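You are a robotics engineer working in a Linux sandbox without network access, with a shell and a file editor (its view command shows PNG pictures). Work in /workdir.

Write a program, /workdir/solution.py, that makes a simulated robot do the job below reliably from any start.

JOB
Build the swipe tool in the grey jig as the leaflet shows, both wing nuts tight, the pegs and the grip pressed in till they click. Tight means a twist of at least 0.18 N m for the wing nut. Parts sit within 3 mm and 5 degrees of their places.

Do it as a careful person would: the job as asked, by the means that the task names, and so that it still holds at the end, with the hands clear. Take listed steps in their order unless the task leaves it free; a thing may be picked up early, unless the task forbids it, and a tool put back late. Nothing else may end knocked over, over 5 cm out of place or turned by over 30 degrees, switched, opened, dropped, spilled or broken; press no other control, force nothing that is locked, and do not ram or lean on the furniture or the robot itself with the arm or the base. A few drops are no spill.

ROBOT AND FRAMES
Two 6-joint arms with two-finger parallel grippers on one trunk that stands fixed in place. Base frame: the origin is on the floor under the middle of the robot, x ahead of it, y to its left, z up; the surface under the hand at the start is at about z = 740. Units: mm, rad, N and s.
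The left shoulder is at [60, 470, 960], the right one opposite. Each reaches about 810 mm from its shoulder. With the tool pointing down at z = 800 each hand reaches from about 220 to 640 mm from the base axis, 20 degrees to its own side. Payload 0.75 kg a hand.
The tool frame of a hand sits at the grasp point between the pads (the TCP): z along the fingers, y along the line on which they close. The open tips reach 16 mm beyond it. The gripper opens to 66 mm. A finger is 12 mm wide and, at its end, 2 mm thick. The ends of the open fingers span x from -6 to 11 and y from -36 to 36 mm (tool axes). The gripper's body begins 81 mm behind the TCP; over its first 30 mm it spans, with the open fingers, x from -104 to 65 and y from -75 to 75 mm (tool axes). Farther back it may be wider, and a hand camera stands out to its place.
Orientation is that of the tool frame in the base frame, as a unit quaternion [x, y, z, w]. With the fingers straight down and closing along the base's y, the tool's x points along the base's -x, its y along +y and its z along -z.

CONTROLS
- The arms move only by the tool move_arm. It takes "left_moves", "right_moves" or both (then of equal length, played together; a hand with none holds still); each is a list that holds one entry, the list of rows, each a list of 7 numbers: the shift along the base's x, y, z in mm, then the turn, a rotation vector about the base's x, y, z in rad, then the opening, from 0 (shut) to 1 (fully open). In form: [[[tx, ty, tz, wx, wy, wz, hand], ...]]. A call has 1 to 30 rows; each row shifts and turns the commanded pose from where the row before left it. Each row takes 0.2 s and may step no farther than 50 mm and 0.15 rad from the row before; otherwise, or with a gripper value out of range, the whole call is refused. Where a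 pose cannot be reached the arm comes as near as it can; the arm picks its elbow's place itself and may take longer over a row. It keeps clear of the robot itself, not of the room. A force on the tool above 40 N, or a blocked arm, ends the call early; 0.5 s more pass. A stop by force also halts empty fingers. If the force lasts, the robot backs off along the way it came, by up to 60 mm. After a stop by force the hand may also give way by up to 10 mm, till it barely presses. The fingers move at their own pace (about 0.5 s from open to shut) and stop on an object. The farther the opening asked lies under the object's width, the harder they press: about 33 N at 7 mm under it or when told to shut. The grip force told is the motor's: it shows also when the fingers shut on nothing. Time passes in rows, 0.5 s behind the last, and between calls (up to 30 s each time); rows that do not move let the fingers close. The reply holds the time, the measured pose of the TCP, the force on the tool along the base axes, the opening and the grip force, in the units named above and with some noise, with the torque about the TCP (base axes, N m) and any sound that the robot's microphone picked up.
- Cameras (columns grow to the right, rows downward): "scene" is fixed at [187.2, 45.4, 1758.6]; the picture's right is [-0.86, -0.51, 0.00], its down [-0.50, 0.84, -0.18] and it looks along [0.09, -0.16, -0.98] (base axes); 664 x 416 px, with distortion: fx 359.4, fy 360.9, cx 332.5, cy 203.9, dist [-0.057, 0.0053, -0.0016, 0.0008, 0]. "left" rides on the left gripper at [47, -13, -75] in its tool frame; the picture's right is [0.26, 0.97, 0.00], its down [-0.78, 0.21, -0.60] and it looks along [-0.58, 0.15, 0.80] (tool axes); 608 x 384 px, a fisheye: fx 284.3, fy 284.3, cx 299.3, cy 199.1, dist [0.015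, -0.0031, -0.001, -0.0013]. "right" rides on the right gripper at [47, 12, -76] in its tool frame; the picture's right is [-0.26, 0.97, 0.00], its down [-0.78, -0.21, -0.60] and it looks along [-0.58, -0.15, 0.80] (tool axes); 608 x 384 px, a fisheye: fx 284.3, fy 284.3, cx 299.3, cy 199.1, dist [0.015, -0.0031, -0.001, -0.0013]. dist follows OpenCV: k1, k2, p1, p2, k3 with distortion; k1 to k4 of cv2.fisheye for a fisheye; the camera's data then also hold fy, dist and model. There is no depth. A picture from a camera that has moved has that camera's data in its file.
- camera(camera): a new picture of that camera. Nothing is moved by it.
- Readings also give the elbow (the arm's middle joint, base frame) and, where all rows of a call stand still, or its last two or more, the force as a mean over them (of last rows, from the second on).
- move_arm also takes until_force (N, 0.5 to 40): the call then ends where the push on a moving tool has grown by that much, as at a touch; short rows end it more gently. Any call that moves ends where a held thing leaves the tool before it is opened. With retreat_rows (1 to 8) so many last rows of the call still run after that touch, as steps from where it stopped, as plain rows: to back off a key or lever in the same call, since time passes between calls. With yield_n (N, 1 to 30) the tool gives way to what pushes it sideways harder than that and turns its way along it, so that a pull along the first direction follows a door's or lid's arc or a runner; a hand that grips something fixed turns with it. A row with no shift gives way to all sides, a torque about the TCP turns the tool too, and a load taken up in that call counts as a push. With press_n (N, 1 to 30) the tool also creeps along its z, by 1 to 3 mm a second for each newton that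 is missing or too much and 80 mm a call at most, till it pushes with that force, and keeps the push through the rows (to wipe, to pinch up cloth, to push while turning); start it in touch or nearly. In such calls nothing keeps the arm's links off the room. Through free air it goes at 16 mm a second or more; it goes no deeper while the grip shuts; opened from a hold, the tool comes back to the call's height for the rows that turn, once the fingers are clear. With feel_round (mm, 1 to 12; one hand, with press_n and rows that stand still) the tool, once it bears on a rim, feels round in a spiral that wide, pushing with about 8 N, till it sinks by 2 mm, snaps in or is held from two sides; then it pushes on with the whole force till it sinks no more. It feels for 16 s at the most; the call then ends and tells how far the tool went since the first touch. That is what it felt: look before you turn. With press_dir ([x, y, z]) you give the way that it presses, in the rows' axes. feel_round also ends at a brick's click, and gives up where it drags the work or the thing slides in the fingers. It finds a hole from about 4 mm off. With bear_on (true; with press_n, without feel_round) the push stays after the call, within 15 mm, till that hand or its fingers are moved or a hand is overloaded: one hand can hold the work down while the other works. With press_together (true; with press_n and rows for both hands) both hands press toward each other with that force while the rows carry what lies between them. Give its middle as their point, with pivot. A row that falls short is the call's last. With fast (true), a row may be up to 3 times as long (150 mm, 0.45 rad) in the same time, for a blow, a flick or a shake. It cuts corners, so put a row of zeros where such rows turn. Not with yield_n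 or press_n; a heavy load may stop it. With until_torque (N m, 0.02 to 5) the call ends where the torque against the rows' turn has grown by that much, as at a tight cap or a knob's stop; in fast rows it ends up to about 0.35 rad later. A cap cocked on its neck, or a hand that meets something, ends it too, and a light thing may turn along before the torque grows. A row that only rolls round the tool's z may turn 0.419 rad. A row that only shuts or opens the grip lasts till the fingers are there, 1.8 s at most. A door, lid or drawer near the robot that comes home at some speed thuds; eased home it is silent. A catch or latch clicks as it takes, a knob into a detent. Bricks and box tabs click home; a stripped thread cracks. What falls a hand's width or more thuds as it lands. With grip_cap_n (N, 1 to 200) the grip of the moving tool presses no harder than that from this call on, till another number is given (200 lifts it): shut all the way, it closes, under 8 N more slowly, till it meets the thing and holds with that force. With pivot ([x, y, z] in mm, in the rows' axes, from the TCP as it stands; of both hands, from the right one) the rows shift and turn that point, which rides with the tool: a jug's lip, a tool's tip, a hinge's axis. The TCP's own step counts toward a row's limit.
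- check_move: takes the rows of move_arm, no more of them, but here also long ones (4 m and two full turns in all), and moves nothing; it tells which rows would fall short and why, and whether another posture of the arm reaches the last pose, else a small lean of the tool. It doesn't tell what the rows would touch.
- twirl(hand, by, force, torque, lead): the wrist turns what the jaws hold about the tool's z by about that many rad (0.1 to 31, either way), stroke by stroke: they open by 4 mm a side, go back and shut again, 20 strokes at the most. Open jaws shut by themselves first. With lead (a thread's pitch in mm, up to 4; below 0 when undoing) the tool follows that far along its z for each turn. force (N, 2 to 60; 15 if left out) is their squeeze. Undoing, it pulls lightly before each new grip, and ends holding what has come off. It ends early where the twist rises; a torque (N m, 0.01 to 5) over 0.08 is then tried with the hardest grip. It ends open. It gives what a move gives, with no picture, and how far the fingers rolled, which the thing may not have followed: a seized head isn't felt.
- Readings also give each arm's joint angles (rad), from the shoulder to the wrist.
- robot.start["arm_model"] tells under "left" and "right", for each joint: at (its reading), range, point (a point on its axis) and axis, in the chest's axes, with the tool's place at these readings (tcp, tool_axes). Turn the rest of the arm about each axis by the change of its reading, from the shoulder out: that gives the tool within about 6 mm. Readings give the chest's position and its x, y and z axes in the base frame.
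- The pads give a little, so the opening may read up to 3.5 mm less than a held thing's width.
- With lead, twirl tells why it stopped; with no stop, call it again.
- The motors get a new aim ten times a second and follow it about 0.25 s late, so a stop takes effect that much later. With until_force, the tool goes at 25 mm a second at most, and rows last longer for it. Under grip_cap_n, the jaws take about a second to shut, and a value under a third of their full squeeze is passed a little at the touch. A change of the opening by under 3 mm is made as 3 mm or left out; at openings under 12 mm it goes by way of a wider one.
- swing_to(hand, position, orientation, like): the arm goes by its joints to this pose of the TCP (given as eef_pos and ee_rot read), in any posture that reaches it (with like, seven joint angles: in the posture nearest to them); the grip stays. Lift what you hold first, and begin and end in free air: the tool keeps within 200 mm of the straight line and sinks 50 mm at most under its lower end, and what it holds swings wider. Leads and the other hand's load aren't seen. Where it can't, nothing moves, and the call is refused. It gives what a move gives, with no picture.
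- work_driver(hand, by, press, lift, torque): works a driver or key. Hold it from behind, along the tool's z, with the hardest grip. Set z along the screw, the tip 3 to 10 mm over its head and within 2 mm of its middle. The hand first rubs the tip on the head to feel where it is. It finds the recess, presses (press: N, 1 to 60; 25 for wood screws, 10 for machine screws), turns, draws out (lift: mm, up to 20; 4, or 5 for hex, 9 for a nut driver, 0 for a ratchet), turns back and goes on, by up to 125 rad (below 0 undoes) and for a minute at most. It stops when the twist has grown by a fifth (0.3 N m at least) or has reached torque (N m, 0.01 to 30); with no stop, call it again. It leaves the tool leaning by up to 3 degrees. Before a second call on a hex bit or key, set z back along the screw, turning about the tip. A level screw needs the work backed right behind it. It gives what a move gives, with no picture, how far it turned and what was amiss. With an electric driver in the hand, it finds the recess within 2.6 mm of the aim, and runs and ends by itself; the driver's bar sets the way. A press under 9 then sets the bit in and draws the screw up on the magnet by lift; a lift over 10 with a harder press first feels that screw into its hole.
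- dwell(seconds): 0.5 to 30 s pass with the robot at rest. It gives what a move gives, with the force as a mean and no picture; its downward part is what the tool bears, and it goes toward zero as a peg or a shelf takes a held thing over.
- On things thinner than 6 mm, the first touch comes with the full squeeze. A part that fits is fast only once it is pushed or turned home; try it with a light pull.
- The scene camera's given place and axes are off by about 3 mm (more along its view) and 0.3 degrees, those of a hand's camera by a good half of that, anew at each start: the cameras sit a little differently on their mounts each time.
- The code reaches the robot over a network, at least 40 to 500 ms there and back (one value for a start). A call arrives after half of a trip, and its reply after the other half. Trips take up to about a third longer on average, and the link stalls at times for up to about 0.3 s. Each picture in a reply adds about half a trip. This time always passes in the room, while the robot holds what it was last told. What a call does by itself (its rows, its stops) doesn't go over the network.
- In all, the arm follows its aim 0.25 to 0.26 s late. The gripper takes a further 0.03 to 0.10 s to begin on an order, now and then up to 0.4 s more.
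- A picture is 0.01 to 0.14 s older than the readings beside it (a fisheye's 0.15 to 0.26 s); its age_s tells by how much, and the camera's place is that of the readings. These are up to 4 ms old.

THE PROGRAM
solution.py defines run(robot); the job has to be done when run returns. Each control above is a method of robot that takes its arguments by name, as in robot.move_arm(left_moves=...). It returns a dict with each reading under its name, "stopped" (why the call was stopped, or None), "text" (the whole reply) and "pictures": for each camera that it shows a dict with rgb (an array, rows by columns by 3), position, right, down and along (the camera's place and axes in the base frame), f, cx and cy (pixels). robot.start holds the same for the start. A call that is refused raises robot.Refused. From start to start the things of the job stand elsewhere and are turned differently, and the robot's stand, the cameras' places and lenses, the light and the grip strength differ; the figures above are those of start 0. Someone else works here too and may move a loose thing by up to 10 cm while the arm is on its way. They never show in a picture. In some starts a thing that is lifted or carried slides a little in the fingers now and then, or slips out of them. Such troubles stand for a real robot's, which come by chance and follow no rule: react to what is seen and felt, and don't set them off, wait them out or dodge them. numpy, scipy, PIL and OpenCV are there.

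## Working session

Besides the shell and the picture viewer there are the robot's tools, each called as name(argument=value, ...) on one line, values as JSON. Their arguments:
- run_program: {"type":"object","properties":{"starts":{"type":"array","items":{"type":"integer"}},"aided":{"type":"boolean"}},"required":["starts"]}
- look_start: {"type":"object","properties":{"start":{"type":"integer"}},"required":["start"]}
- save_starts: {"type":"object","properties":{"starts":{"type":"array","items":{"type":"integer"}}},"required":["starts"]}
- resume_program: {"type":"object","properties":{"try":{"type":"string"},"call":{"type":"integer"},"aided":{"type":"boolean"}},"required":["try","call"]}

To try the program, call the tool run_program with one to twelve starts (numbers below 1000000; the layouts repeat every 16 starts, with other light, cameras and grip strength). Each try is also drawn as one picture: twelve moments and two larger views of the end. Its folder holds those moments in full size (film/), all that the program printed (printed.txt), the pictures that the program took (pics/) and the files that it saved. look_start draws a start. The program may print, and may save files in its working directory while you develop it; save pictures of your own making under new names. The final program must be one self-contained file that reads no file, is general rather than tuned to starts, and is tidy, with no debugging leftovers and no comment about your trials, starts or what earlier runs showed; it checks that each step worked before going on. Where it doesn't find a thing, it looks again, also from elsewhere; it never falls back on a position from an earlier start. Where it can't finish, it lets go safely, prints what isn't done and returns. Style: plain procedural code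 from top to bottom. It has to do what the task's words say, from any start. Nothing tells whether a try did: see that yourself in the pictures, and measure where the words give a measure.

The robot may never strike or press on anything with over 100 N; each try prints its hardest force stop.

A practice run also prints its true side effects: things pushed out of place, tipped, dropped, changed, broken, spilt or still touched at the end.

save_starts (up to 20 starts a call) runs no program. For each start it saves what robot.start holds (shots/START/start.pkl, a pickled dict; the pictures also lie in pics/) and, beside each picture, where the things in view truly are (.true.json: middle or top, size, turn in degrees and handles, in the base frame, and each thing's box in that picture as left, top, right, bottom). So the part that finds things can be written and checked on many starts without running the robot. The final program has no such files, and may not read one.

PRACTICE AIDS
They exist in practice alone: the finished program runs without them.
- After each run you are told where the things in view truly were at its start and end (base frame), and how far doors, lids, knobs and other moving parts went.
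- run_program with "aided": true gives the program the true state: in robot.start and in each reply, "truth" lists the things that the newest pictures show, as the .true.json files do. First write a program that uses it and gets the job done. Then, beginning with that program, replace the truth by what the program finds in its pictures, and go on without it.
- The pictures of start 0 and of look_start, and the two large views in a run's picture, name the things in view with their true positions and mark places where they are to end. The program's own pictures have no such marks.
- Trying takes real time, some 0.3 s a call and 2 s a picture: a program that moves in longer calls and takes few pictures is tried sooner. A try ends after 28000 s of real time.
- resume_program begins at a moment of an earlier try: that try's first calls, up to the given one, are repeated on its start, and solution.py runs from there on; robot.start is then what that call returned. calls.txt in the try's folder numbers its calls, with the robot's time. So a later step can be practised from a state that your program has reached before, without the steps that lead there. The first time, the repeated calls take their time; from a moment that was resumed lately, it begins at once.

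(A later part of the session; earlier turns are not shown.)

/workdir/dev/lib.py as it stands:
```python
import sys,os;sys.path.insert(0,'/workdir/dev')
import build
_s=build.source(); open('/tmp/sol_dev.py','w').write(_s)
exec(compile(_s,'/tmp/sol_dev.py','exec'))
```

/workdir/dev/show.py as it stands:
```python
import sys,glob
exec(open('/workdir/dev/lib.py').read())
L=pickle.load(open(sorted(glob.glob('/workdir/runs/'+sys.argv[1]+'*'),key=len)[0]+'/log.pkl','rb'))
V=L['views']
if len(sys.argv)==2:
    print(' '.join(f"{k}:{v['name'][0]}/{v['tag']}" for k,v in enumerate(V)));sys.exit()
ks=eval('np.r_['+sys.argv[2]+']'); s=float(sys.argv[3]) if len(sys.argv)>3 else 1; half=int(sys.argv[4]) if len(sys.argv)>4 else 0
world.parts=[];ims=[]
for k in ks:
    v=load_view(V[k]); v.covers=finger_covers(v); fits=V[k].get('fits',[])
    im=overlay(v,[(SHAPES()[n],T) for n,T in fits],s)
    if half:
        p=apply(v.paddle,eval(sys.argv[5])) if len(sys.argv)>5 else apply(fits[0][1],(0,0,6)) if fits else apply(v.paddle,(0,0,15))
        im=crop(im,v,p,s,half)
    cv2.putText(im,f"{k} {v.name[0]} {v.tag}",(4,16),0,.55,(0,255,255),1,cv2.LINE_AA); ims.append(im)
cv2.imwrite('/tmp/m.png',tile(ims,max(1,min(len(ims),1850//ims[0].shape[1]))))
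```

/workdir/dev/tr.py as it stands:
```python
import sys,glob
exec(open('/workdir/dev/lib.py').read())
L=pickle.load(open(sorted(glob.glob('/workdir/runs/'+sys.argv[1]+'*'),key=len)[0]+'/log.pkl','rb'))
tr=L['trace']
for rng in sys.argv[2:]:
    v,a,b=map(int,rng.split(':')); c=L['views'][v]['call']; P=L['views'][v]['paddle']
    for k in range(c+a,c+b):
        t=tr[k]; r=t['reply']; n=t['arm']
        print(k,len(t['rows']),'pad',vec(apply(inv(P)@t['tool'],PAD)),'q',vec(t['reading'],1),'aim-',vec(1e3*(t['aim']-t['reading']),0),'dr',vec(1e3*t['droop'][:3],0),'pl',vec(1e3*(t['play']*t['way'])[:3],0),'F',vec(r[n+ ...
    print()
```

```bash
cd /workdir/runs/033_start41; wc -l debug.txt; grep -v '^         ~' debug.txt | cut -c1-260
```

```text
202 debug.txt
8 pure down 0:[1.2 -0.3 15.4]-0 0:[0.7 0.6 13.7]-2 0:[0.3 0.6 5.4]2 0:[0.5 0.7 3.4]1
    [1.0 -0.5 -1.8] [1.3 -0.6 -2.2] [0.0 -0.5 -3.4] [0.8 -0.7 -3.6] [0.6 -1.1 -4.0] [0.6 -1.3 -4.1] [0.6 -1.0 -4.1] [0.8 -1.4 -4.0] [0.2 -1.6 -3.2] [0.4 -1.6 -3.3]
8 steer down 0:[0.1 -0.4 8.1]-1 0:[-0.3 -0.1 2.7]0 0:[-0.8 -0.2 -2.0]3 0:[-1.1 -0.2 -2.0]-2
    20:[-1.2 0.6 -4.6]-1 20:[-1.2 0.4 -5.6]3 20:[-2.2 0.0 -5.3]3 20:[-0.8 -0.8 -2.8]1 20:[0.7 0.5 -2.5]-1 20:[0.1 -0.5 -1.1]1 20:[-0.2 0.5 0.1]2 20:[-1.4 0.4 0.9]3 20:[1.2 0.1 1.2]-3 20:[-0.4 -0.6 1.9]-0
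24 pure down 0:[-0.2 -0.9 8.8]-3 0:[-0.7 -0.7 1.9]-11 0:[-0.4 0.1 0.7]8 0:[-0.5 0.2 -0.3]8
    [0.7 0.8 0.2] [0.7 1.3 -0.5] [0.3 0.6 -1.3] [0.1 0.6 -1.5] [-0.1 -0.2 -2.0] [-1.3 0.9 -3.2] [-1.4 0.8 -3.6] [-2.3 0.6 -4.0] [-1.4 0.6 -3.7] [-2.4 0.8 -4.2]
24 steer down 0:[0.7 0.1 8.5]-0 0:[-0.3 0.1 1.3]8 0:[-0.2 0.2 1.0]6 0:[-0.2 0.2 0.7]7
    20:[-0.2 0.0 -0.8]6 20:[-0.1 0.0 -1.3]13 20:[-1.1 0.3 -3.1]15 20:[-1.2 -0.5 -2.9]-0 20:[-0.9 -0.8 -3.0]-7 20:[-0.3 0.0 -2.5]-2 20:[-1.1 -0.1 -3.4]-8 20:[-1.1 -0.6 -3.2]-7 20:[-1.6 0.4 -2.9]7 20:[-0.7 -0.5 -2.1]-9
== checkpoint c498 call 498 t=1150.9 cpu=1
#504 v2 locate wing nut r [-0 -36 26] n 3 match 0.05 merit 1.0 moved [-8 -4 2] tilt 75 true[-66 10 -30] tilt 90
#532 v14 locate wing nut r [-74 -29 -3] n 3 match 0.25 merit 4.8 moved [0 -0 0] tilt 92 true[-1 -0 -0] tilt 90
#532 v14 == first wing nut [-74 -29 -3] loose  
#532 v14 plan r cost 10.3 loose lean 30>43 at [-3 1 11] stage [-70 -62 2]
#537 v15   hover share 0.75 match 0.28 [0.1 0.1 -0.3 -0.5 0.9 -0.9] true[-1 -0 -0] tilt 90
   at grasp [-0.35  0.58  1.58  0.2   0.06  0.06]
   width 17.7 of 31.2
   put [ 0.75  2.11  1.35  0.43 -0.14  0.12]
== checkpoint c548 call 548 t=1277.0 cpu=22
#555 v18 locate wing nut r [-69 -60 3] n 3 match 0.26 merit 5.3 moved [0 -1 -3] tilt 1 true[-1 1 0] tilt 0
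#555 v18 == first wing nut [-69 -61 -0] loose  
#555 v18 plan r cost 0.5  lean 21>20 at [0 0 13] final
#559 v19   hover share 0.77 match 0.24 [0.1 0.0 -0.1 0.1 -0.2 0.0] true[-1 1 0] tilt 0
   at grasp [-1.07  0.87 -1.18 -0.13  0.01 -0.05]
   width 30.9 of 32
#564 v20   hand 0.68 0.23 2.5 [-0.3 0.1 -0.1 0.2 -0.9 -0.2] (2.4) cal true[-0 -0 0] tilt 1
#566 v21   hand 0.74 0.17 1.9 [-0.4 -0.0 -0.1 0.1 -1.4 -0.1] (1.7) cal true[-1 -0 -0] tilt 1
#568 v22   hand 0.70 0.19 2.1 [-0.3 -0.0 -0.1 0.0 -0.7 -0.2] (2.1) cal true[-1 -0 -1] tilt 1
#570 v22   over (0, 0) err 0.3 [0.2 0.2 27.7] tilt 0.4 yaw 20.1 F [1 2 4] true[0 0 0] tilt 0
#577 v23   hand 0.70 0.22 2.4 [-0.2 0.0 -0.1 -0.1 0.4 0.1] (2.3) cal true[-1 0 -0] tilt 1
#577 v23   over down err 0.0 [-0.9 -0.6 19.4] tilt 1.1 yaw 19.7 F [-3 -3 3] true[-1 0 -0] tilt 1
#578 v23   over release err 0.0 [-0.7 -0.8 17.2] tilt 1.1 yaw 19.6 F [-7 -7 3] true[0 0 -0] tilt 0
== checkpoint c580 call 580 t=1335.2 cpu=25
#587 v26 locate wing nut r [-1 -37 26] n 3 match 0.22 merit 4.4 moved [0 0 0] tilt 1 true[-0 0 -0] tilt 0
#587 v26 == first wing nut [-0 -36 26] engaged h 17.4 
#607 v26   stroke r lean 8 q2 0.61 idle 39 span 225/225 down 5 worst [2.6 1.1 4.0] tq 5 2 -0 -1 3 -1 3 11 -1 7 8 9
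      nut match 0.25 z 16.7 turned 186-4 cal true[-1 -0 -1] tilt 0
#631 v27   stroke r lean 8 q2 0.61 idle 41 span 225/225 down 3 worst [1.5 1.2 4.0] tq 2 3 -2 -0 -1 3 -4 2 8 4 8 6
      nut match 0.24 z 16.3 turned 184-5 cal true[-1 -0 -0] tilt 0
#655 v28   stroke r lean 8 q2 0.61 idle 40 span 225/225 down 3 worst [1.3 0.6 2.1] tq -7 -6 -1 -1 2 -1 1 8 -4 4 11 1
      nut match 0.24 z 15.7 turned 185-5 cal true[-1 0 -1] tilt 0
#678 v29   stroke r lean 8 q2 0.61 idle 40 span 225/225 down 2 worst [1.5 0.7 0.8] tq 6 -1 2 -0 -1 3 -2 8 4 8 12 6
      nut match 0.21 z 15.4 turned 185-4 cal true[-1 -0 -0] tilt 0
#701 v30   stroke r lean 8 q2 0.62 idle 41 span 225/225 down 2 worst [2.0 1.2 3.1] tq -1 -6 -5 -1 6 9 2 -3 2 6 10 7
      nut match 0.24 z 14.7 turned 184-3 cal true[-0 1 -1] tilt 0
#725 v31   stroke r lean 8 q2 0.61 idle 42 span 225/225 down 3 worst [1.8 0.8 4.3] tq -3 -0 -2 3 1 8 6 2 7 7 6 10
      nut match 0.25 z 14.3 turned 183-4 cal true[-0 0 -0] tilt 0
#749 v32   stroke r lean 8 q2 0.60 idle 41 span 225/225 down 3 worst [1.7 0.6 3.2] tq -1 -2 4 -2 9 4 5 0 9 7 6 5
      nut match 0.22 z 13.7 turned 184-2 cal true[-0 0 -1] tilt 0
#772 v33   stroke r lean 8 q2 0.60 idle 43 span 225/225 down 2 worst [1.4 0.9 4.3] tq 4 -3 -2 1 3 4 5 3 7 -1 6 15
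      nut match 0.23 z 13.3 turned 182-5 cal true[-1 0 -0] tilt 0
#796 v34   stroke r lean 8 q2 0.60 idle 40 span 225/225 down 3 worst [2.1 0.9 2.3] tq -1 3 2 0 1 -3 -2 6 0 7 10 6
      nut match 0.23 z 12.7 turned 185-3 cal true[-1 -0 -1] tilt 0
#821 v35   stroke r lean 8 q2 0.61 idle 42 span 225/225 down 4 worst [1.1 0.4 2.2] tq -7 2 -1 2 -2 3 4 2 11 8 9 8
      nut match 0.25 z 12.3 turned 183-5 cal true[-0 1 -0] tilt 0
#845 v36   stroke r lean 8 q2 0.61 idle 40 span 225/225 down 3 worst [0.8 0.5 1.6] tq -3 6 1 -0 -2 1 4 1 4 9 6 8
      nut match 0.23 z 11.7 turned 185-3 cal true[-0 0 -1] tilt 0
Trying again: stopped in row 3 (right hand): the held thing left the tool.
== checkpoint c872 call 872 t=1847.1 cpu=33
#879 v40 locate wing nut r [0 -36 21] n 3 match 0.22 merit 3.8 moved [-1 -0 -1] tilt 1 true[-1 -0 0] tilt 0
#879 v40 == first wing nut [-0 -36 20] engaged h 10.8 
        0.36 [-8 -7 1] [0.1 0.2 -1.3] 20.1 P[428.0, -25.0, 768.0] -90.0 0 [-94.0, 82.0]
        0.36 [5 3 3] [0.2 0.3 -1.1] 20.1 P[428.0, -25.0, 768.0] -90.0 0 [-101.0, 82.0]
        0.45 [4 4 3] [0.4 0.4 -1.0] 20.4 P[428.0, -25.0, 768.0] -90.0 0 [-108.0, 82.0]
#897 v40   stroke r lean 8 q2 0.52 idle 40 span 76/215 down 9 worst [2.3 1.7 3.7] tq -3 1 1 -1 -1 0 -2 -3 12 11 16 4 2 36 36 45
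      nut match 0.18 z 10.6 turned 36-9 cal true[-0 0 0] tilt 0
#908 v41   stroke r lean 8 q2 0.52 idle 42 span 0/112 down 3 worst [0.4 0.9 6.1] tq 
      nut match 0.15 z 10.9 turned 0-0 cal true[-0 0 0] tilt 0
        0.56 [15 13 6] [0.8 0.1 -0.9] 20.7 P[428.0, -25.0, 768.0] -90.0 0 [-113.0, 82.0]
#924 v42   stroke r lean 8 q2 0.53 idle 41 span 60/190 down 4 worst [0.8 0.3 1.4] tq 6 3 56
      nut match 0.21 z 10.8 turned 19-13 cal true[-0 0 0] tilt 0
        0.47 [17 14 -1] [-0.6 0.1 -4.4] 20.7 P[428.0, -25.0, 769.0] -90.0 0 [-114.0, 82.0]
#944 v43   stroke r lean 8 q2 0.55 idle 42 span 56/112 down 4 worst [1.3 0.7 4.4] tq -0 1 5 0 5 3 47
      nut match 0.22 z 10.9 turned 14-14 cal true[-0 0 0] tilt 0
== checkpoint c949 call 949 t=1961.8 cpu=37
#956 v47 locate wing nut r [-0 -36 20] n 3 match 0.29 merit 4.9 moved [-0 -0 -0] tilt 1 true[-0 0 0] tilt 0
#956 v47 == first wing nut [-0 -36 20] engaged h 10.8 fast
== checkpoint s3 call 956 t=1976.8 cpu=39
== checkpoint c956 call 956 t=1976.8 cpu=39
#962 v50 locate wing nut r [-98 -343 -14] n 3 match 0.25 merit 4.8 moved [-0 0 0] tilt 92 true[1 0 0] tilt 90
#962 v50 == second wing nut [-98 -343 -14] loose  
#962 v50 plan r cost 8.8 loose lean 20>52 at [0 0 9] stage [-70 62 2]
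#967 v51   hover share 0.69 match 0.20 [-0.1 -0.2 0.1 -0.1 0.0 -0.9] true[1 1 0] tilt 90
   at grasp [-0.89  0.31 -0.79  0.04  0.34  0.52]
   width 30.9 of 32.1
   put [-0.34 -0.92  0.42 -0.12  0.05 -0.23]
== checkpoint c977 call 977 t=2031.4 cpu=42
#984 v54 locate wing nut l [-71 61 2] n 3 match 0.27 merit 5.3 moved [-3 -2 -2] tilt 1 true[-0 0 -0] tilt 0
#984 v54 == second wing nut [-73 59 0] loose  
#984 v54 plan l cost 0.6  lean 26>25 at [0 0 13] final
#989 v55   hover share 0.71 match 0.26 [0.3 0.0 -0.2 0.1 -0.1 0.0] true[-1 0 0] tilt 0
   at grasp [-1.04  2.19 -5.44  0.56  0.18 -0.17]
   width 30.9 of 32
#995 v56   hand 0.81 0.25 2.7 [0.2 0.1 -0.2 -0.0 0.6 0.1] (2.9) cal true[-1 0 0] tilt 0
#997 v57   hand 0.79 0.23 2.5 [-0.1 0.0 0.1 -0.0 0.1 -0.2] (2.6) cal true[-1 0 0] tilt 1
#1001 v58   hand 0.76 0.25 2.8 [0.1 0.0 -0.2 -0.0 0.1 -0.0] (2.7) cal true[-0 0 0] tilt 1
#1011 v58   over (0, 0) err 0.5 [-0.0 0.5 28.1] tilt 0.1 yaw -49.9 F [2 -2 4] true[-1 -0 -0] tilt 1
     felt [2.1 1.8 0.2 0.5 0.2]
#1017 v59   hand 0.85 0.25 2.7 [0.1 0.0 -0.1 0.2 0.5 0.1] (2.9) cal true[-0 -0 -0] tilt 1
#1017 v59   over down err 0.0 [-0.4 0.4 23.1] tilt 0.2 yaw -50.1 F [-3 5 5] true[-0 -0 -0] tilt 1
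#1020 v60   hand 0.74 0.23 2.6 [-0.1 -0.0 0.0 0.1 -0.5 -0.2] (2.7) cal true[-1 0 -0] tilt 1
#1024 v61   hand 0.81 0.25 2.7 [-0.1 -0.0 0.0 0.2 -0.5 -0.0] (2.8) cal true[-0 0 -0] tilt 1
#1025 v61   over (0, 0) err 0.2 [0.1 -0.0 26.0] tilt 0.3 yaw -50.0 F [3 -3 4] true[-1 0 -0] tilt 1
#1035 v62   hand 0.84 0.24 2.6 [0.1 -0.0 0.0 -0.0 0.7 0.1] (2.7) cal true[-1 1 0] tilt 3
#1035 v62   over down err 0.0 [-0.1 -0.3 18.8] tilt 1.1 yaw -50.0 F [3 -3 4] true[-1 1 0] tilt 3
#1036 v62   over release err 0.0 [0.0 -0.3 17.0] tilt 1.2 yaw -50.1 F [0 -1 5] true[-1 1 0] tilt 0
== checkpoint c1038 call 1038 t=2141.7 cpu=45
#1046 v65 locate wing nut l [0 36 26] n 3 match 0.25 merit 4.5 moved [-0 1 -0] tilt 1 true[-0 0 0] tilt 0
#1046 v65 == second wing nut [-0 36 26] engaged h 16.8 
#1063 v65   stroke l lean 16 q2 0.61 idle 38 span 240/240 down 2 worst [1.1 0.9 1.9] tq -3 11 -2 0 5 11 16 5 5 11 9 10
      nut match 0.17 z 16.2 turned 202-1 cal true[0 1 -0] tilt 0
#1075 v66   stroke l lean 16 q2 0.67 idle 43 span 0/225 down 3 worst [0.3 1.6 8.7] tq 
      nut match 0.22 z 16.2 turned 0+0 cal true[0 1 -0] tilt 0
#1097 v67   stroke l lean 16 q2 0.64 idle 39 span 220/220 down 3 worst [1.8 2.5 3.1] tq -3 -2 -2 4 7 4 0 -2 7 8 9
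      nut match 0.17 z 15.7 turned 181-4 cal true[-1 1 0] tilt 0
#1121 v68   stroke l lean 16 q2 0.62 idle 41 span 225/225 down 3 worst [2.3 2.5 3.8] tq -5 8 0 4 1 -0 10 7 3 7 5 3
      nut match 0.19 z 15.2 turned 184-7 cal true[0 0 -0] tilt 0
#1145 v69   stroke l lean 16 q2 0.62 idle 38 span 225/225 down 3 worst [1.8 1.5 1.7] tq -3 8 11 9 -2 5 1 -4 2 12 12 7
      nut match 0.19 z 14.7 turned 187+3 cal true[-1 -0 0] tilt 0
#1168 v70   stroke l lean 16 q2 0.62 idle 43 span 220/220 down 3 worst [1.8 2.5 3.7] tq -2 -4 8 1 0 5 5 2 7 8 12
      nut match 0.19 z 14.3 turned 177-3 cal true[0 -0 -0] tilt 0
#1193 v71   stroke l lean 16 q2 0.62 idle 42 span 225/225 down 4 worst [2.3 2.1 3.1] tq -3 -2 0 4 4 5 2 10 8 2 7 4
      nut match 0.17 z 13.7 turned 183-5 cal true[-1 1 0] tilt 0
#1207 v72   stroke l lean 16 q2 0.65 idle 40 span 40/225 down 3 worst [1.1 2.5 4.7] tq -7 -2
      nut match 0.25 z 13.4 turned 0+5 cal true[-1 0 1] tilt 0
#1228 v73   stroke l lean 16 q2 0.62 idle 40 span 220/220 down 2 worst [2.2 3.1 1.9] tq -6 2 1 10 6 8 7 4 7 12 10
      nut match 0.18 z 13.2 turned 180-6 cal true[-1 0 -0] tilt 0
#1252 v74   stroke l lean 16 q2 0.61 idle 39 span 225/225 down 3 worst [2.2 2.2 3.3] tq 3 6 5 10 1 1 6 6 9 9 3 7
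      nut match 0.19 z 12.7 turned 186+1 cal true[-1 -0 0] tilt 0
#1275 v75   stroke l lean 16 q2 0.62 idle 41 span 220/220 down 3 worst [2.5 2.9 1.4] tq 3 -2 4 2 4 3 12 1 1 10 0
      nut match 0.19 z 12.2 turned 179+1 cal true[-1 0 -0] tilt 0
#1297 v76   stroke l lean 16 q2 0.61 idle 41 span 220/220 down 2 worst [1.2 1.8 2.0] tq 2 -1 9 10 2 1 7 -5 1 3 3
      nut match 0.19 z 11.7 turned 179+2 cal true[-1 0 0] tilt 0
#1319 v77   stroke l lean 16 q2 0.62 idle 42 span 220/220 down 2 worst [2.0 2.1 2.1] tq -4 10 10 10 1 1 1 1 2 8 14
      nut match 0.15 z 11.1 turned 178-5 cal true[-1 1 -0] tilt 0
        0.20 [-8 9 0] [2.2 4.9 1.3] 20.4 P[427.0, -24.0, 769.0] -90.0 0 [-114.0, 36.0]
#1344 v78   stroke l lean 16 q2 0.62 idle 40 span 220/225 down 4 worst [2.2 4.9 1.3] tq -1 -2 -4 9 -4 -4 8 8 9 4 20
      nut match 0.22 z 10.7 turned 180-12 cal true[-1 1 0] tilt 0
        0.33 [4 -4 -2] [1.5 0.5 -1.7] 20.7 P[427.0, -24.0, 769.0] -90.0 1 [-114.0, 23.0]
        0.41 [11 -13 -2] [1.4 0.3 -0.8] 20.7 P[427.0, -24.0, 769.0] -90.0 1 [-114.0, 17.0]
#1363 v79   stroke l lean 16 q2 0.67 idle 43 span 68/240 down 4 worst [1.5 1.6 3.2] tq 5 6 33 41
      nut match 0.21 z 10.7 turned 25-5 cal true[-1 0 0] tilt 0
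        0.24 [2 -3 -0] [-0.2 -2.2 -0.6] 20.1 P[427.0, -24.0, 769.0] -90.0 1 [-114.0, 16.0]
        0.53 [5 -6 0] [0.2 -1.8 -0.4] 21.1 P[427.0, -24.0, 769.0] -90.0 1 [-114.0, 12.0]
#1384 v80   stroke l lean 16 q2 0.66 idle 42 span 56/112 down 4 worst [0.6 2.3 2.6] tq 4 -5 6 3 3 24 53
      nut match 0.18 z 10.9 turned 14-9 cal true[0 0 0] tilt 0
== checkpoint c1389 call 1389 t=2723.0 cpu=56
#1397 v84 locate wing nut l [-0 36 20] n 3 match 0.20 merit 3.4 moved [0 0 -0] tilt 0 true[-0 0 0] tilt 0
#1397 v84 == second wing nut [0 36 20] engaged h 10.7 fast
== checkpoint s4 call 1397 t=2740.8 cpu=57
== checkpoint c1397 call 1397 t=2740.8 cpu=57
#1405 v87 locate peg r [-193 -193 -14] n 3 match 0.16 merit 2.5 moved [0 0 0] tilt 92 true[-0 0 0] tilt 90
#1405 v87 == first peg [-192 -193 -14] loose  
#1405 v87 plan r cost 3.8  lean 32>60 at [0 0 14] final
#1411 v88   hover share 0.49 match 0.08 [0.7 0.1 -0.1 -0.2 -0.1 0.1] true[-1 0 0] tilt 90
   at grasp [0.04 0.65 0.27 0.1  0.04 0.35]
   width 12.6 of 14
#1416 v89   hand 0.72 0.19 1.3 [0.3 0.0 0.4 -0.0 -1.7 0.1] (1.7)  true[-0 -0 -0] tilt 91
#1419 v90   hand 1.00 0.36 2.5 [0.3 -0.0 0.7 0.0 -1.2 -0.0] (2.4) cal true[-0 -1 0] tilt 2
#1422 v91   hand 0.91 0.26 1.8 [0.4 0.0 0.3 0.0 -0.7 0.0] (1.1) cal true[-0 -0 0] tilt 0
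#1426 v91   over (0, 0) err 0.4 [0.3 -0.3 9.9] tilt 0.2 yaw 69.9 F [-6 -4 6] true[-2 -4 -2] tilt 4
     felt [-0.1 -0.0 -0.0 -0.0]
     push 4 [2.4 1.4 9.9] [-9 -6 13] 
     push 8 [2.6 1.6 9.8] [-1 -3 14] 
     push 12 [2.5 2.2 9.7] [2 0 17] 
     push 16 [2.5 2.6 9.5] [3 2 17] 
#1436 v92   hand 0.11 -0.03 -0.2 [-0.1 -0.1 -0.2 0.0 0.2 -0.0] SLID 2.4 [5.1 -0.6 -0.6 -1.1 13.5 -0.2] cal true[-3 -4 2] tilt 8
#1436 v92   over down err 0.0 [1.0 -0.9 6.0] tilt 13.3 yaw 70.9 F [7 5 1] true[-3 -4 2] tilt 8
Trying again: the peg sits badly in the fingers.
   put [ 0.03  0.67 -1.01  0.28  0.46 -0.11]
== checkpoint c1446 call 1446 t=2848.5 cpu=60
#1453 v95 locate peg r [-69 -62 6] n 3 match 0.34 merit 5.6 moved [15 -1 -8] tilt 91 true[0 -0 0] tilt 90
```

```bash
cd /workdir/dev; grep '^         ~' /workdir/runs/033_start41/debug.txt | cut -c10-330 | sed -n '1,6p;12,24p'; python3 tr.py 033_start41 41:-6:0 37:-14:-3 92:-16:1; python3 show.py 033_start41 "88,89,90,91,92,0" 3 300
```

```text
~ 0:[-0.7 -0.4 9.3]5 0:[-0.2 -0.5 3.9]7 0:[-0.0 0.0 2.0]4 0:[0.0 0.1 1.8]1 0:[0.4 0.1 1.1]1 20:[0.6 0.5 -1.6]5 20:[-0.4 -0.1 -2.8]2 20:[-0.2 -0.8 -2.9]-0 20:[-1.0 -1.1 -3.9]-1 20:[-2.6 -0.6 -4.0]3 20:[-1.2 0.5 -1.7]-1 20:[-0.0 0.8 -0.2]3 20:[0.2 0.5 0.1]11 20:[0.3 0.1 1.5]-1 20:[1.1 -0.0 1.3]7 20:[0.2 0.0 2.8]8 5:[0.8 -
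~ 0:[0.1 -1.0 7.7]-1 0:[1.2 -0.9 4.2]2 0:[0.0 -0.9 0.8]3 20:[-1.4 0.3 -2.1]2 20:[-0.8 -0.1 -3.6]3 20:[-1.0 -1.0 -3.2]-2 20:[-0.6 -0.7 -3.8]-0 20:[-1.5 -0.3 -4.0]-1 20:[-1.5 0.3 -3.0]3 20:[-0.6 0.6 -2.5]-4 20:[-1.0 1.1 -1.9]2 20:[-0.5 1.2 -0.9]8 20:[-0.2 1.1 -0.5]4 20:[0.5 0.6 2.8]8 5:[1.3 0.7 2.9]6
~ 0:[0.2 0.5 7.2]-1 0:[-0.1 0.3 4.6]-0 0:[-1.3 0.0 -0.8]3 20:[-1.3 -0.6 -2.1]-7 20:[0.7 -0.2 -2.0]-6 20:[-0.2 -0.0 -1.2]-1 20:[-0.3 -0.2 -1.0]-1 20:[0.1 -0.0 -1.2]2 20:[-0.9 0.0 -0.7]-1 20:[-0.2 -0.1 0.7]1 20:[0.6 -0.1 0.7]8 20:[-0.3 0.2 0.4]-4 20:[0.2 -0.1 1.5]4 20:[0.5 -0.4 1.5]11 5:[1.0 0.1 1.5]1
~ 0:[2.4 0.5 10.7]-3 0:[-1.0 0.2 0.5]-1 20:[-1.5 -0.5 -0.3]6 20:[0.2 -0.7 0.1]-1 20:[0.2 -0.3 -0.7]2 20:[-0.0 0.0 -0.3]-0 20:[0.3 0.0 -0.5]-1 20:[0.5 0.2 -0.8]3 20:[-0.5 0.0 -0.5]-2 20:[-0.9 0.1 -0.1]8 20:[0.4 0.0 -0.0]4 20:[0.3 0.2 -0.1]8 20:[0.3 0.1 0.5]12 5:[0.2 0.1 0.4]6
~ 0:[0.6 0.4 9.0]1 0:[-0.5 -0.4 1.2]3 20:[-0.8 -0.0 -0.5]-1 20:[-0.9 -0.3 -1.4]-6 20:[-0.5 -0.4 -3.1]-5 20:[-2.0 -1.2 -3.1]-1 20:[-0.5 -0.3 -2.9]6 20:[-0.5 0.1 -2.5]9 20:[-1.3 0.8 -1.9]2 20:[0.2 0.2 0.5]-3 20:[0.5 0.1 1.4]2 20:[-0.0 -0.3 1.6]6 20:[0.2 -0.5 2.4]10 5:[1.0 -0.4 2.5]7
~ 0:[1.9 -0.4 11.0]6 0:[-0.5 0.2 1.6]4 0:[-0.7 0.2 -0.0]3 20:[0.7 0.1 -1.2]-3 20:[-0.3 -0.6 -2.8]-0 20:[-0.6 -0.6 -2.2]-2 20:[-0.9 -0.6 -4.3]3 20:[-1.8 -0.6 -3.3]1 20:[-0.9 -0.0 -2.7]8 20:[-0.9 0.6 -0.8]6 20:[-0.1 0.7 -0.8]2 20:[-0.4 0.6 -0.2]7 20:[-0.3 0.2 0.8]7 20:[0.9 0.2 4.0]6 5:[1.5 0.8 3.3]10
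~ 0:[0.3 -0.1 8.2]-0 0:[-1.7 0.0 0.6]2 20:[-0.5 -0.1 0.2]-3 20:[-0.2 0.7 -1.4]1 20:[-0.1 0.1 -1.8]1 20:[-0.1 0.1 -1.4]-1 20:[-0.7 -0.1 -0.7]-1 20:[-0.8 0.1 -0.5]0 20:[-0.1 0.2 0.9]-2 20:[0.5 -0.3 0.7]-3 20:[-0.1 -0.5 0.2]12 20:[0.2 -0.7 0.5]11 20:[0.6 -0.6 1.0]16 0:[3.0 0.7 25.2]-6 0:[-1.0 -0.2 7.7]1 0:[-1.3 -0.3 4.7]1 
~ 0:[3.5 0.3 27.4]5 0:[1.9 0.1 10.9]-3 0:[0.9 0.3 6.1]2
~ 0:[4.8 0.8 28.0]-1 0:[0.3 0.6 10.8]7 0:[-0.3 -0.1 3.5]-0 0:[-0.9 -0.3 1.2]2 20:[-0.1 -0.3 -0.8]6 20:[-0.4 -0.2 -1.4]3 20:[0.8 0.1 -0.9]56
~ 0:[4.0 0.3 27.7]1 0:[-0.4 0.2 8.0]0 0:[-0.8 -0.1 5.2]0 0:[-0.7 0.0 -0.2]5 8:[0.9 0.4 -1.7]-0 8:[-0.2 -0.3 -1.3]1 8:[-0.3 -0.7 -1.4]5 8:[-0.8 0.0 -1.5]0 8:[-1.0 0.1 -4.0]5 8:[-1.3 -0.1 -4.1]3 8:[-0.6 0.1 -4.4]47
~ 0:[-1.2 -0.1 3.7]-1 0:[-1.2 0.3 0.7]-4 20:[0.8 -0.0 -0.3]-3 20:[0.7 -0.5 -1.6]11 20:[0.9 0.0 -0.6]-2 20:[0.7 0.2 0.5]0 20:[0.3 0.2 1.4]5 20:[0.1 0.1 1.6]11 20:[-0.2 0.1 1.9]16 20:[-0.3 0.5 1.5]5 20:[0.5 0.3 0.8]5 20:[0.0 0.6 0.7]11 20:[0.7 0.9 0.7]9 20:[1.1 0.8 1.5]10
~ 0:[1.2 1.1 14.7]-2 0:[3.0 -1.1 14.4]1 0:[1.4 -0.9 8.7]-1
~ 0:[-0.8 0.6 6.1]-6 0:[-0.8 0.6 3.2]-3 0:[-2.1 0.5 -2.6]-4 20:[0.4 -2.0 -2.9]-3 20:[-0.6 -2.5 -3.1]-2 20:[-0.6 -1.9 -2.6]-2 20:[-0.9 -0.9 -2.3]4 20:[-0.9 0.2 -2.2]7 20:[-0.5 0.9 0.7]4 20:[0.6 0.6 2.5]0 20:[0.4 0.7 3.1]-2 20:[1.4 0.5 3.0]7 20:[1.8 0.6 2.7]8 20:[1.0 0.8 2.9]9
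~ 0:[1.2 0.7 7.4]-4 0:[0.7 0.3 3.0]-2 0:[-0.9 -0.6 -1.7]-3 20:[-1.0 -1.4 -3.6]-5 20:[-1.7 -2.3 -3.8]8 20:[-1.4 -2.5 -2.2]0 20:[-0.8 -1.4 -1.7]4 20:[-0.6 -0.0 -1.3]1 20:[-0.2 0.8 0.1]-0 20:[-0.6 1.2 0.2]10 20:[0.6 1.0 1.7]7 20:[-0.5 2.0 2.5]3 20:[1.5 1.8 3.2]7 20:[2.3 2.2 3.7]5 5:[1.8 2.0 3.8]3
~ 0:[1.5 0.9 8.9]6 0:[0.2 -0.6 2.0]-7 0:[-0.4 -0.9 0.4]-4 20:[-1.8 -1.1 -1.0]-3 20:[0.1 -0.9 -0.8]8 20:[0.6 -0.2 -0.2]11 20:[0.2 -0.3 1.0]9 20:[0.1 0.3 1.4]-2 20:[0.1 0.3 1.7]5 20:[0.3 0.6 1.5]1 20:[0.2 1.0 -0.1]-4 20:[0.7 1.4 0.3]2 20:[1.5 1.5 0.1]12 20:[1.2 1.4 0.7]12 5:[1.4 1.2 0.7]7
~ 0:[1.1 1.4 9.8]-1 0:[0.9 0.6 4.6]-6 0:[-2.9 -0.1 -3.7]2 20:[-1.1 -0.3 -3.5]-2 20:[-0.2 -2.5 -3.4]-4 20:[-0.7 -1.7 -3.5]8 20:[-1.8 -1.1 -3.1]1 20:[-1.4 -0.2 -2.3]0 20:[-0.6 0.8 0.8]5 20:[0.4 1.0 2.0]5 20:[1.0 1.1 3.3]2 20:[1.2 0.8 3.7]7 20:[1.7 0.4 3.5]8 20:[1.0 0.2 3.1]12
~ 0:[0.6 0.4 7.8]-3 0:[0.0 -0.3 2.5]-6 0:[0.4 -0.3 1.3]-2 0:[0.6 -0.3 0.7]-7 20:[-0.9 -1.3 -1.8]-3 20:[-0.7 -1.3 -3.1]-2 20:[-1.0 -2.1 -2.7]0 20:[-0.7 -1.1 -1.8]4 20:[-0.7 -0.2 -2.1]4 20:[-2.3 0.7 -0.3]5 20:[-0.6 1.1 0.5]2 20:[0.5 1.2 1.2]10 20:[1.5 0.7 1.3]8 20:[2.0 0.6 1.8]2 20:[1.2 0.7 2.4]7 5:[1.4 0.7 2.4]4
~ 0:[0.3 1.0 6.2]-0 0:[-0.0 1.1 2.6]1 0:[-1.5 0.1 -2.9]-3 20:[-1.1 -1.2 -3.6]-7 20:[-0.5 -2.5 -4.7]-2
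~ 0:[-1.6 1.4 3.8]-5 0:[-0.6 -1.7 0.5]-6 20:[0.2 -1.6 1.0]-6 20:[0.5 -0.6 0.6]2 20:[0.9 -0.4 0.3]1 20:[-0.1 -0.7 1.2]10 20:[-0.8 -0.3 -0.3]6 20:[0.4 0.3 -0.4]8 20:[-0.4 0.9 -0.6]7 20:[-0.8 1.4 -0.4]4 20:[0.2 2.3 0.3]7 20:[1.2 2.7 1.0]12 20:[2.2 3.1 1.9]10
420 3 pad [0.0 -35.6 23.8] q [0.8 1.2 0.5 -0.0 1.3 0.3] aim- [3 -81 105 7 -67 -1148] dr [2 -38 8] pl [-2 -11 3] F [5 3 3] 20.1 
421 3 pad [0.2 -35.4 23.9] q [0.8 1.2 0.5 -0.0 1.3 0.4] aim- [3 -81 106 7 -67 -1277] dr [2 -38 8] pl [-2 -11 3] F [4 4 3] 20.4 
422 3 pad [-0.1 -35.0 24.1] q [0.8 1.2 0.5 -0.0 1.3 0.4] aim- [2 -80 105 10 -66 -1266] dr [2 -38 8] pl [-2 -11 3] F [2 2 1] 26.9 
423 1 pad [-0.1 -36.0 23.7] q [0.8 1.2 0.5 -0.0 1.3 0.2] aim- [2 -80 103 9 -66 -1130] dr [2 -38 8] pl [-2 -11 3] F [9 8 0] 26.9 
424 4 pad [2.5 -33.5 69.1] q [0.8 1.3 0.4 -0.0 1.5 0.2] aim- [-1 -43 143 -1 -116 43] dr [2 -38 8] pl [-2 -11 -3] F [-4 -2 -4] 26.9 
425 3 pad [2.4 -33.6 69.2] q [0.8 1.3 0.4 -0.0 1.5 0.2] aim- [-1 -38 134 0 -110 45] dr [2 -38 8] pl [-2 -11 -3] F [4 4 0] 50.0 

367 5 pad [-0.5 -36.7 25.7] q [0.8 1.2 0.6 -0.0 1.2 -0.0] aim- [-0 -27 -3 16 35 -1035] dr [2 -33 0] pl [-2 11 3] F [-6 -6 2] 19.4 
368 5 pad [-0.4 -36.4 25.3] q [0.8 1.2 0.6 -0.0 1.2 0.3] aim- [-1 -27 -6 25 38 -1397] dr [2 -33 0] pl [-2 11 3] F [0 1 1] 18.4 
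369 5 pad [-0.9 -37.1 25.0] q [0.8 1.2 0.6 -0.0 1.2 0.7] aim- [-1 -29 -2 31 28 -1742] dr [2 -33 0] pl [-2 11 3] F [-8 -8 -0] 18.7 
370 5 pad [-1.0 -36.8 25.9] q [0.8 1.2 0.6 -0.0 1.2 1.0] aim- [-2 -29 -0 35 21 -2089] dr [2 -33 0] pl [-2 11 3] F [-4 -3 2] 19.0 
371 5 pad [-0.9 -36.7 26.7] q [0.8 1.2 0.6 -0.0 1.2 1.4] aim- [-2 -31 7 38 8 -2441] dr [2 -33 0] pl [-2 11 3] F [-1 -1 1] 18.7 
372 5 pad [-0.2 -36.3 26.6] q [0.8 1.2 0.6 -0.0 1.2 1.7] aim- [-2 -32 9 40 4 -2792] dr [2 -33 0] pl [-2 11 3] F [0 1 1] 19.0 
373 5 pad [-0.6 -36.9 27.5] q [0.8 1.2 0.6 -0.0 1.2 2.1] aim- [-2 -32 12 37 -9 -3138] dr [2 -33 0] pl [-2 11 3] F [-10 -9 1] 19.0 
374 5 pad [0.1 -36.4 27.9] q [0.8 1.2 0.6 -0.0 1.3 2.4] aim- [-2 -38 25 32 -22 -3482] dr [2 -33 0] pl [-2 11 3] F [-13 -12 1] 19.0 
375 5 pad [0.0 -36.3 28.0] q [0.8 1.2 0.6 -0.0 1.3 2.8] aim- [-1 -38 26 25 -26 -3834] dr [2 -33 0] pl [-2 11 3] F [-4 -2 2] 18.7 
376 3 pad [0.1 -36.1 27.0] q [0.8 1.2 0.6 -0.0 1.3 2.9] aim- [-2 -38 23 25 -21 -3924] dr [2 -33 0] pl [-2 11 3] F [7 7 3] 18.7 
377 3 pad [0.1 -36.1 26.9] q [0.8 1.2 0.6 -0.0 1.3 2.9] aim- [-2 -38 22 25 -20 -3924] dr [2 -33 0] pl [-2 11 3] F [4 3 0] 26.9 

886 1 pad [-4.3 -75.5 46.8] q [0.5 0.9 1.6 1.8 0.7 -2.4] aim- [-14 13 3 24 5 1] dr [12 -46 -3] pl [5 7 -5] F [-8 -5 6] 12.6 
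887 8 pad [-1.5 -80.9 27.4] q [0.5 0.9 1.6 1.9 0.7 -2.4] aim- [-1 -1 5 14 -4 -3] dr [-0 -34 -1] pl [4 7 -4] F [-8 -4 6] 12.6 
888 8 pad [0.3 -82.6 27.4] q [0.5 0.9 1.6 1.9 0.7 -2.4] aim- [-1 -1 6 16 -2 -5] dr [-0 -34 -1] pl [4 7 -4] F [-7 -5 7] 12.6 
889 8 pad [0.7 -82.6 24.6] q [0.5 0.9 1.6 1.9 0.7 -2.5] aim- [-0 1 6 19 0 -11] dr [-0 -34 -1] pl [4 7 -4] F [-8 -5 5] 12.6 
890 8 pad [0.4 -83.1 24.1] q [0.5 0.9 1.6 1.9 0.7 -2.5] aim- [1 1 5 17 -2 -6] dr [-0 -34 -1] pl [4 7 -4] F [-8 -4 6] 12.6 
891 8 pad [0.0 -81.8 23.6] q [0.5 1.0 1.6 1.9 0.7 -2.5] aim- [0 -2 7 14 -6 1] dr [-0 -34 -1] pl [4 7 -4] F [-8 -4 6] 12.6 
892 8 pad [0.2 -82.6 23.4] q [0.5 1.0 1.6 1.9 0.7 -2.5] aim- [1 -1 5 9 -6 2] dr [-0 -34 -1] pl [4 7 -4] F [-6 -4 6] 12.6 
893 2 pad [1.0 -82.1 23.5] q [0.5 1.0 1.6 1.9 0.7 -2.5] aim- [1 -3 6 -1 -6 8] dr [-0 -34 -1] pl [4 7 -4] F [-8 -5 7] 12.6 
894 2 pad [1.1 -82.0 23.5] q [0.5 1.0 1.6 1.9 0.7 -2.5] aim- [1 -4 8 3 -8 6] dr [-0 -34 -1] pl [4 7 -4] F [-7 -5 6] 12.6 
895 2 pad [1.3 -81.8 23.5] q [0.5 1.0 1.6 1.9 0.7 -2.5] aim- [1 -5 9 2 -9 7] dr [-0 -34 -1] pl [4 7 -4] F [-9 -5 7] 12.6 
896 2 pad [1.4 -81.6 23.5] q [0.5 1.0 1.5 1.9 0.7 -2.5] aim- [1 -6 9 0 -11 11] dr [-0 -34 -1] pl [4 7 -4] F [-7 -4 8] 12.6 
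897 2 pad [2.3 -81.0 23.4] q [0.5 1.0 1.5 1.9 0.7 -2.5] aim- [1 -9 13 -0 -11 6] dr [-0 -34 -1] pl [4 7 -4] F [-9 -6 13] 12.6 
898 2 pad [2.4 -80.9 23.3] q [0.5 1.0 1.5 1.9 0.7 -2.5] aim- [2 -11 15 -0 -15 8] dr [-0 -34 -1] pl [4 7 -4] F [-1 -3 14] 12.6 
899 2 pad [2.3 -80.2 23.2] q [0.5 1.0 1.5 1.9 0.7 -2.5] aim- [-1 -10 12 -14 -11 20] dr [-0 -34 -1] pl [4 7 -4] F [2 0 17] 12.6 
900 2 pad [2.2 -79.8 23.0] q [0.5 1.0 1.5 1.9 0.7 -2.5] aim- [-3 -10 11 -20 -9 29] dr [-0 -34 -1] pl [4 7 -4] F [3 2 17] 12.6 
901 2 pad [1.2 -80.2 22.9] q [0.5 1.0 1.6 1.9 0.7 -2.5] aim- [-2 -9 9 -15 -12 28] dr [-0 -34 -1] pl [4 7 -4] F [7 5 1] 12.6 
902 3 pad [-0.9 -80.2 36.9] q [0.5 0.9 1.6 1.9 0.7 -2.4] aim- [1 -14 7 21 -5 -7] dr [-0 -34 -1] pl [0 -7 4] F [10 4 -9] 12.6 
```

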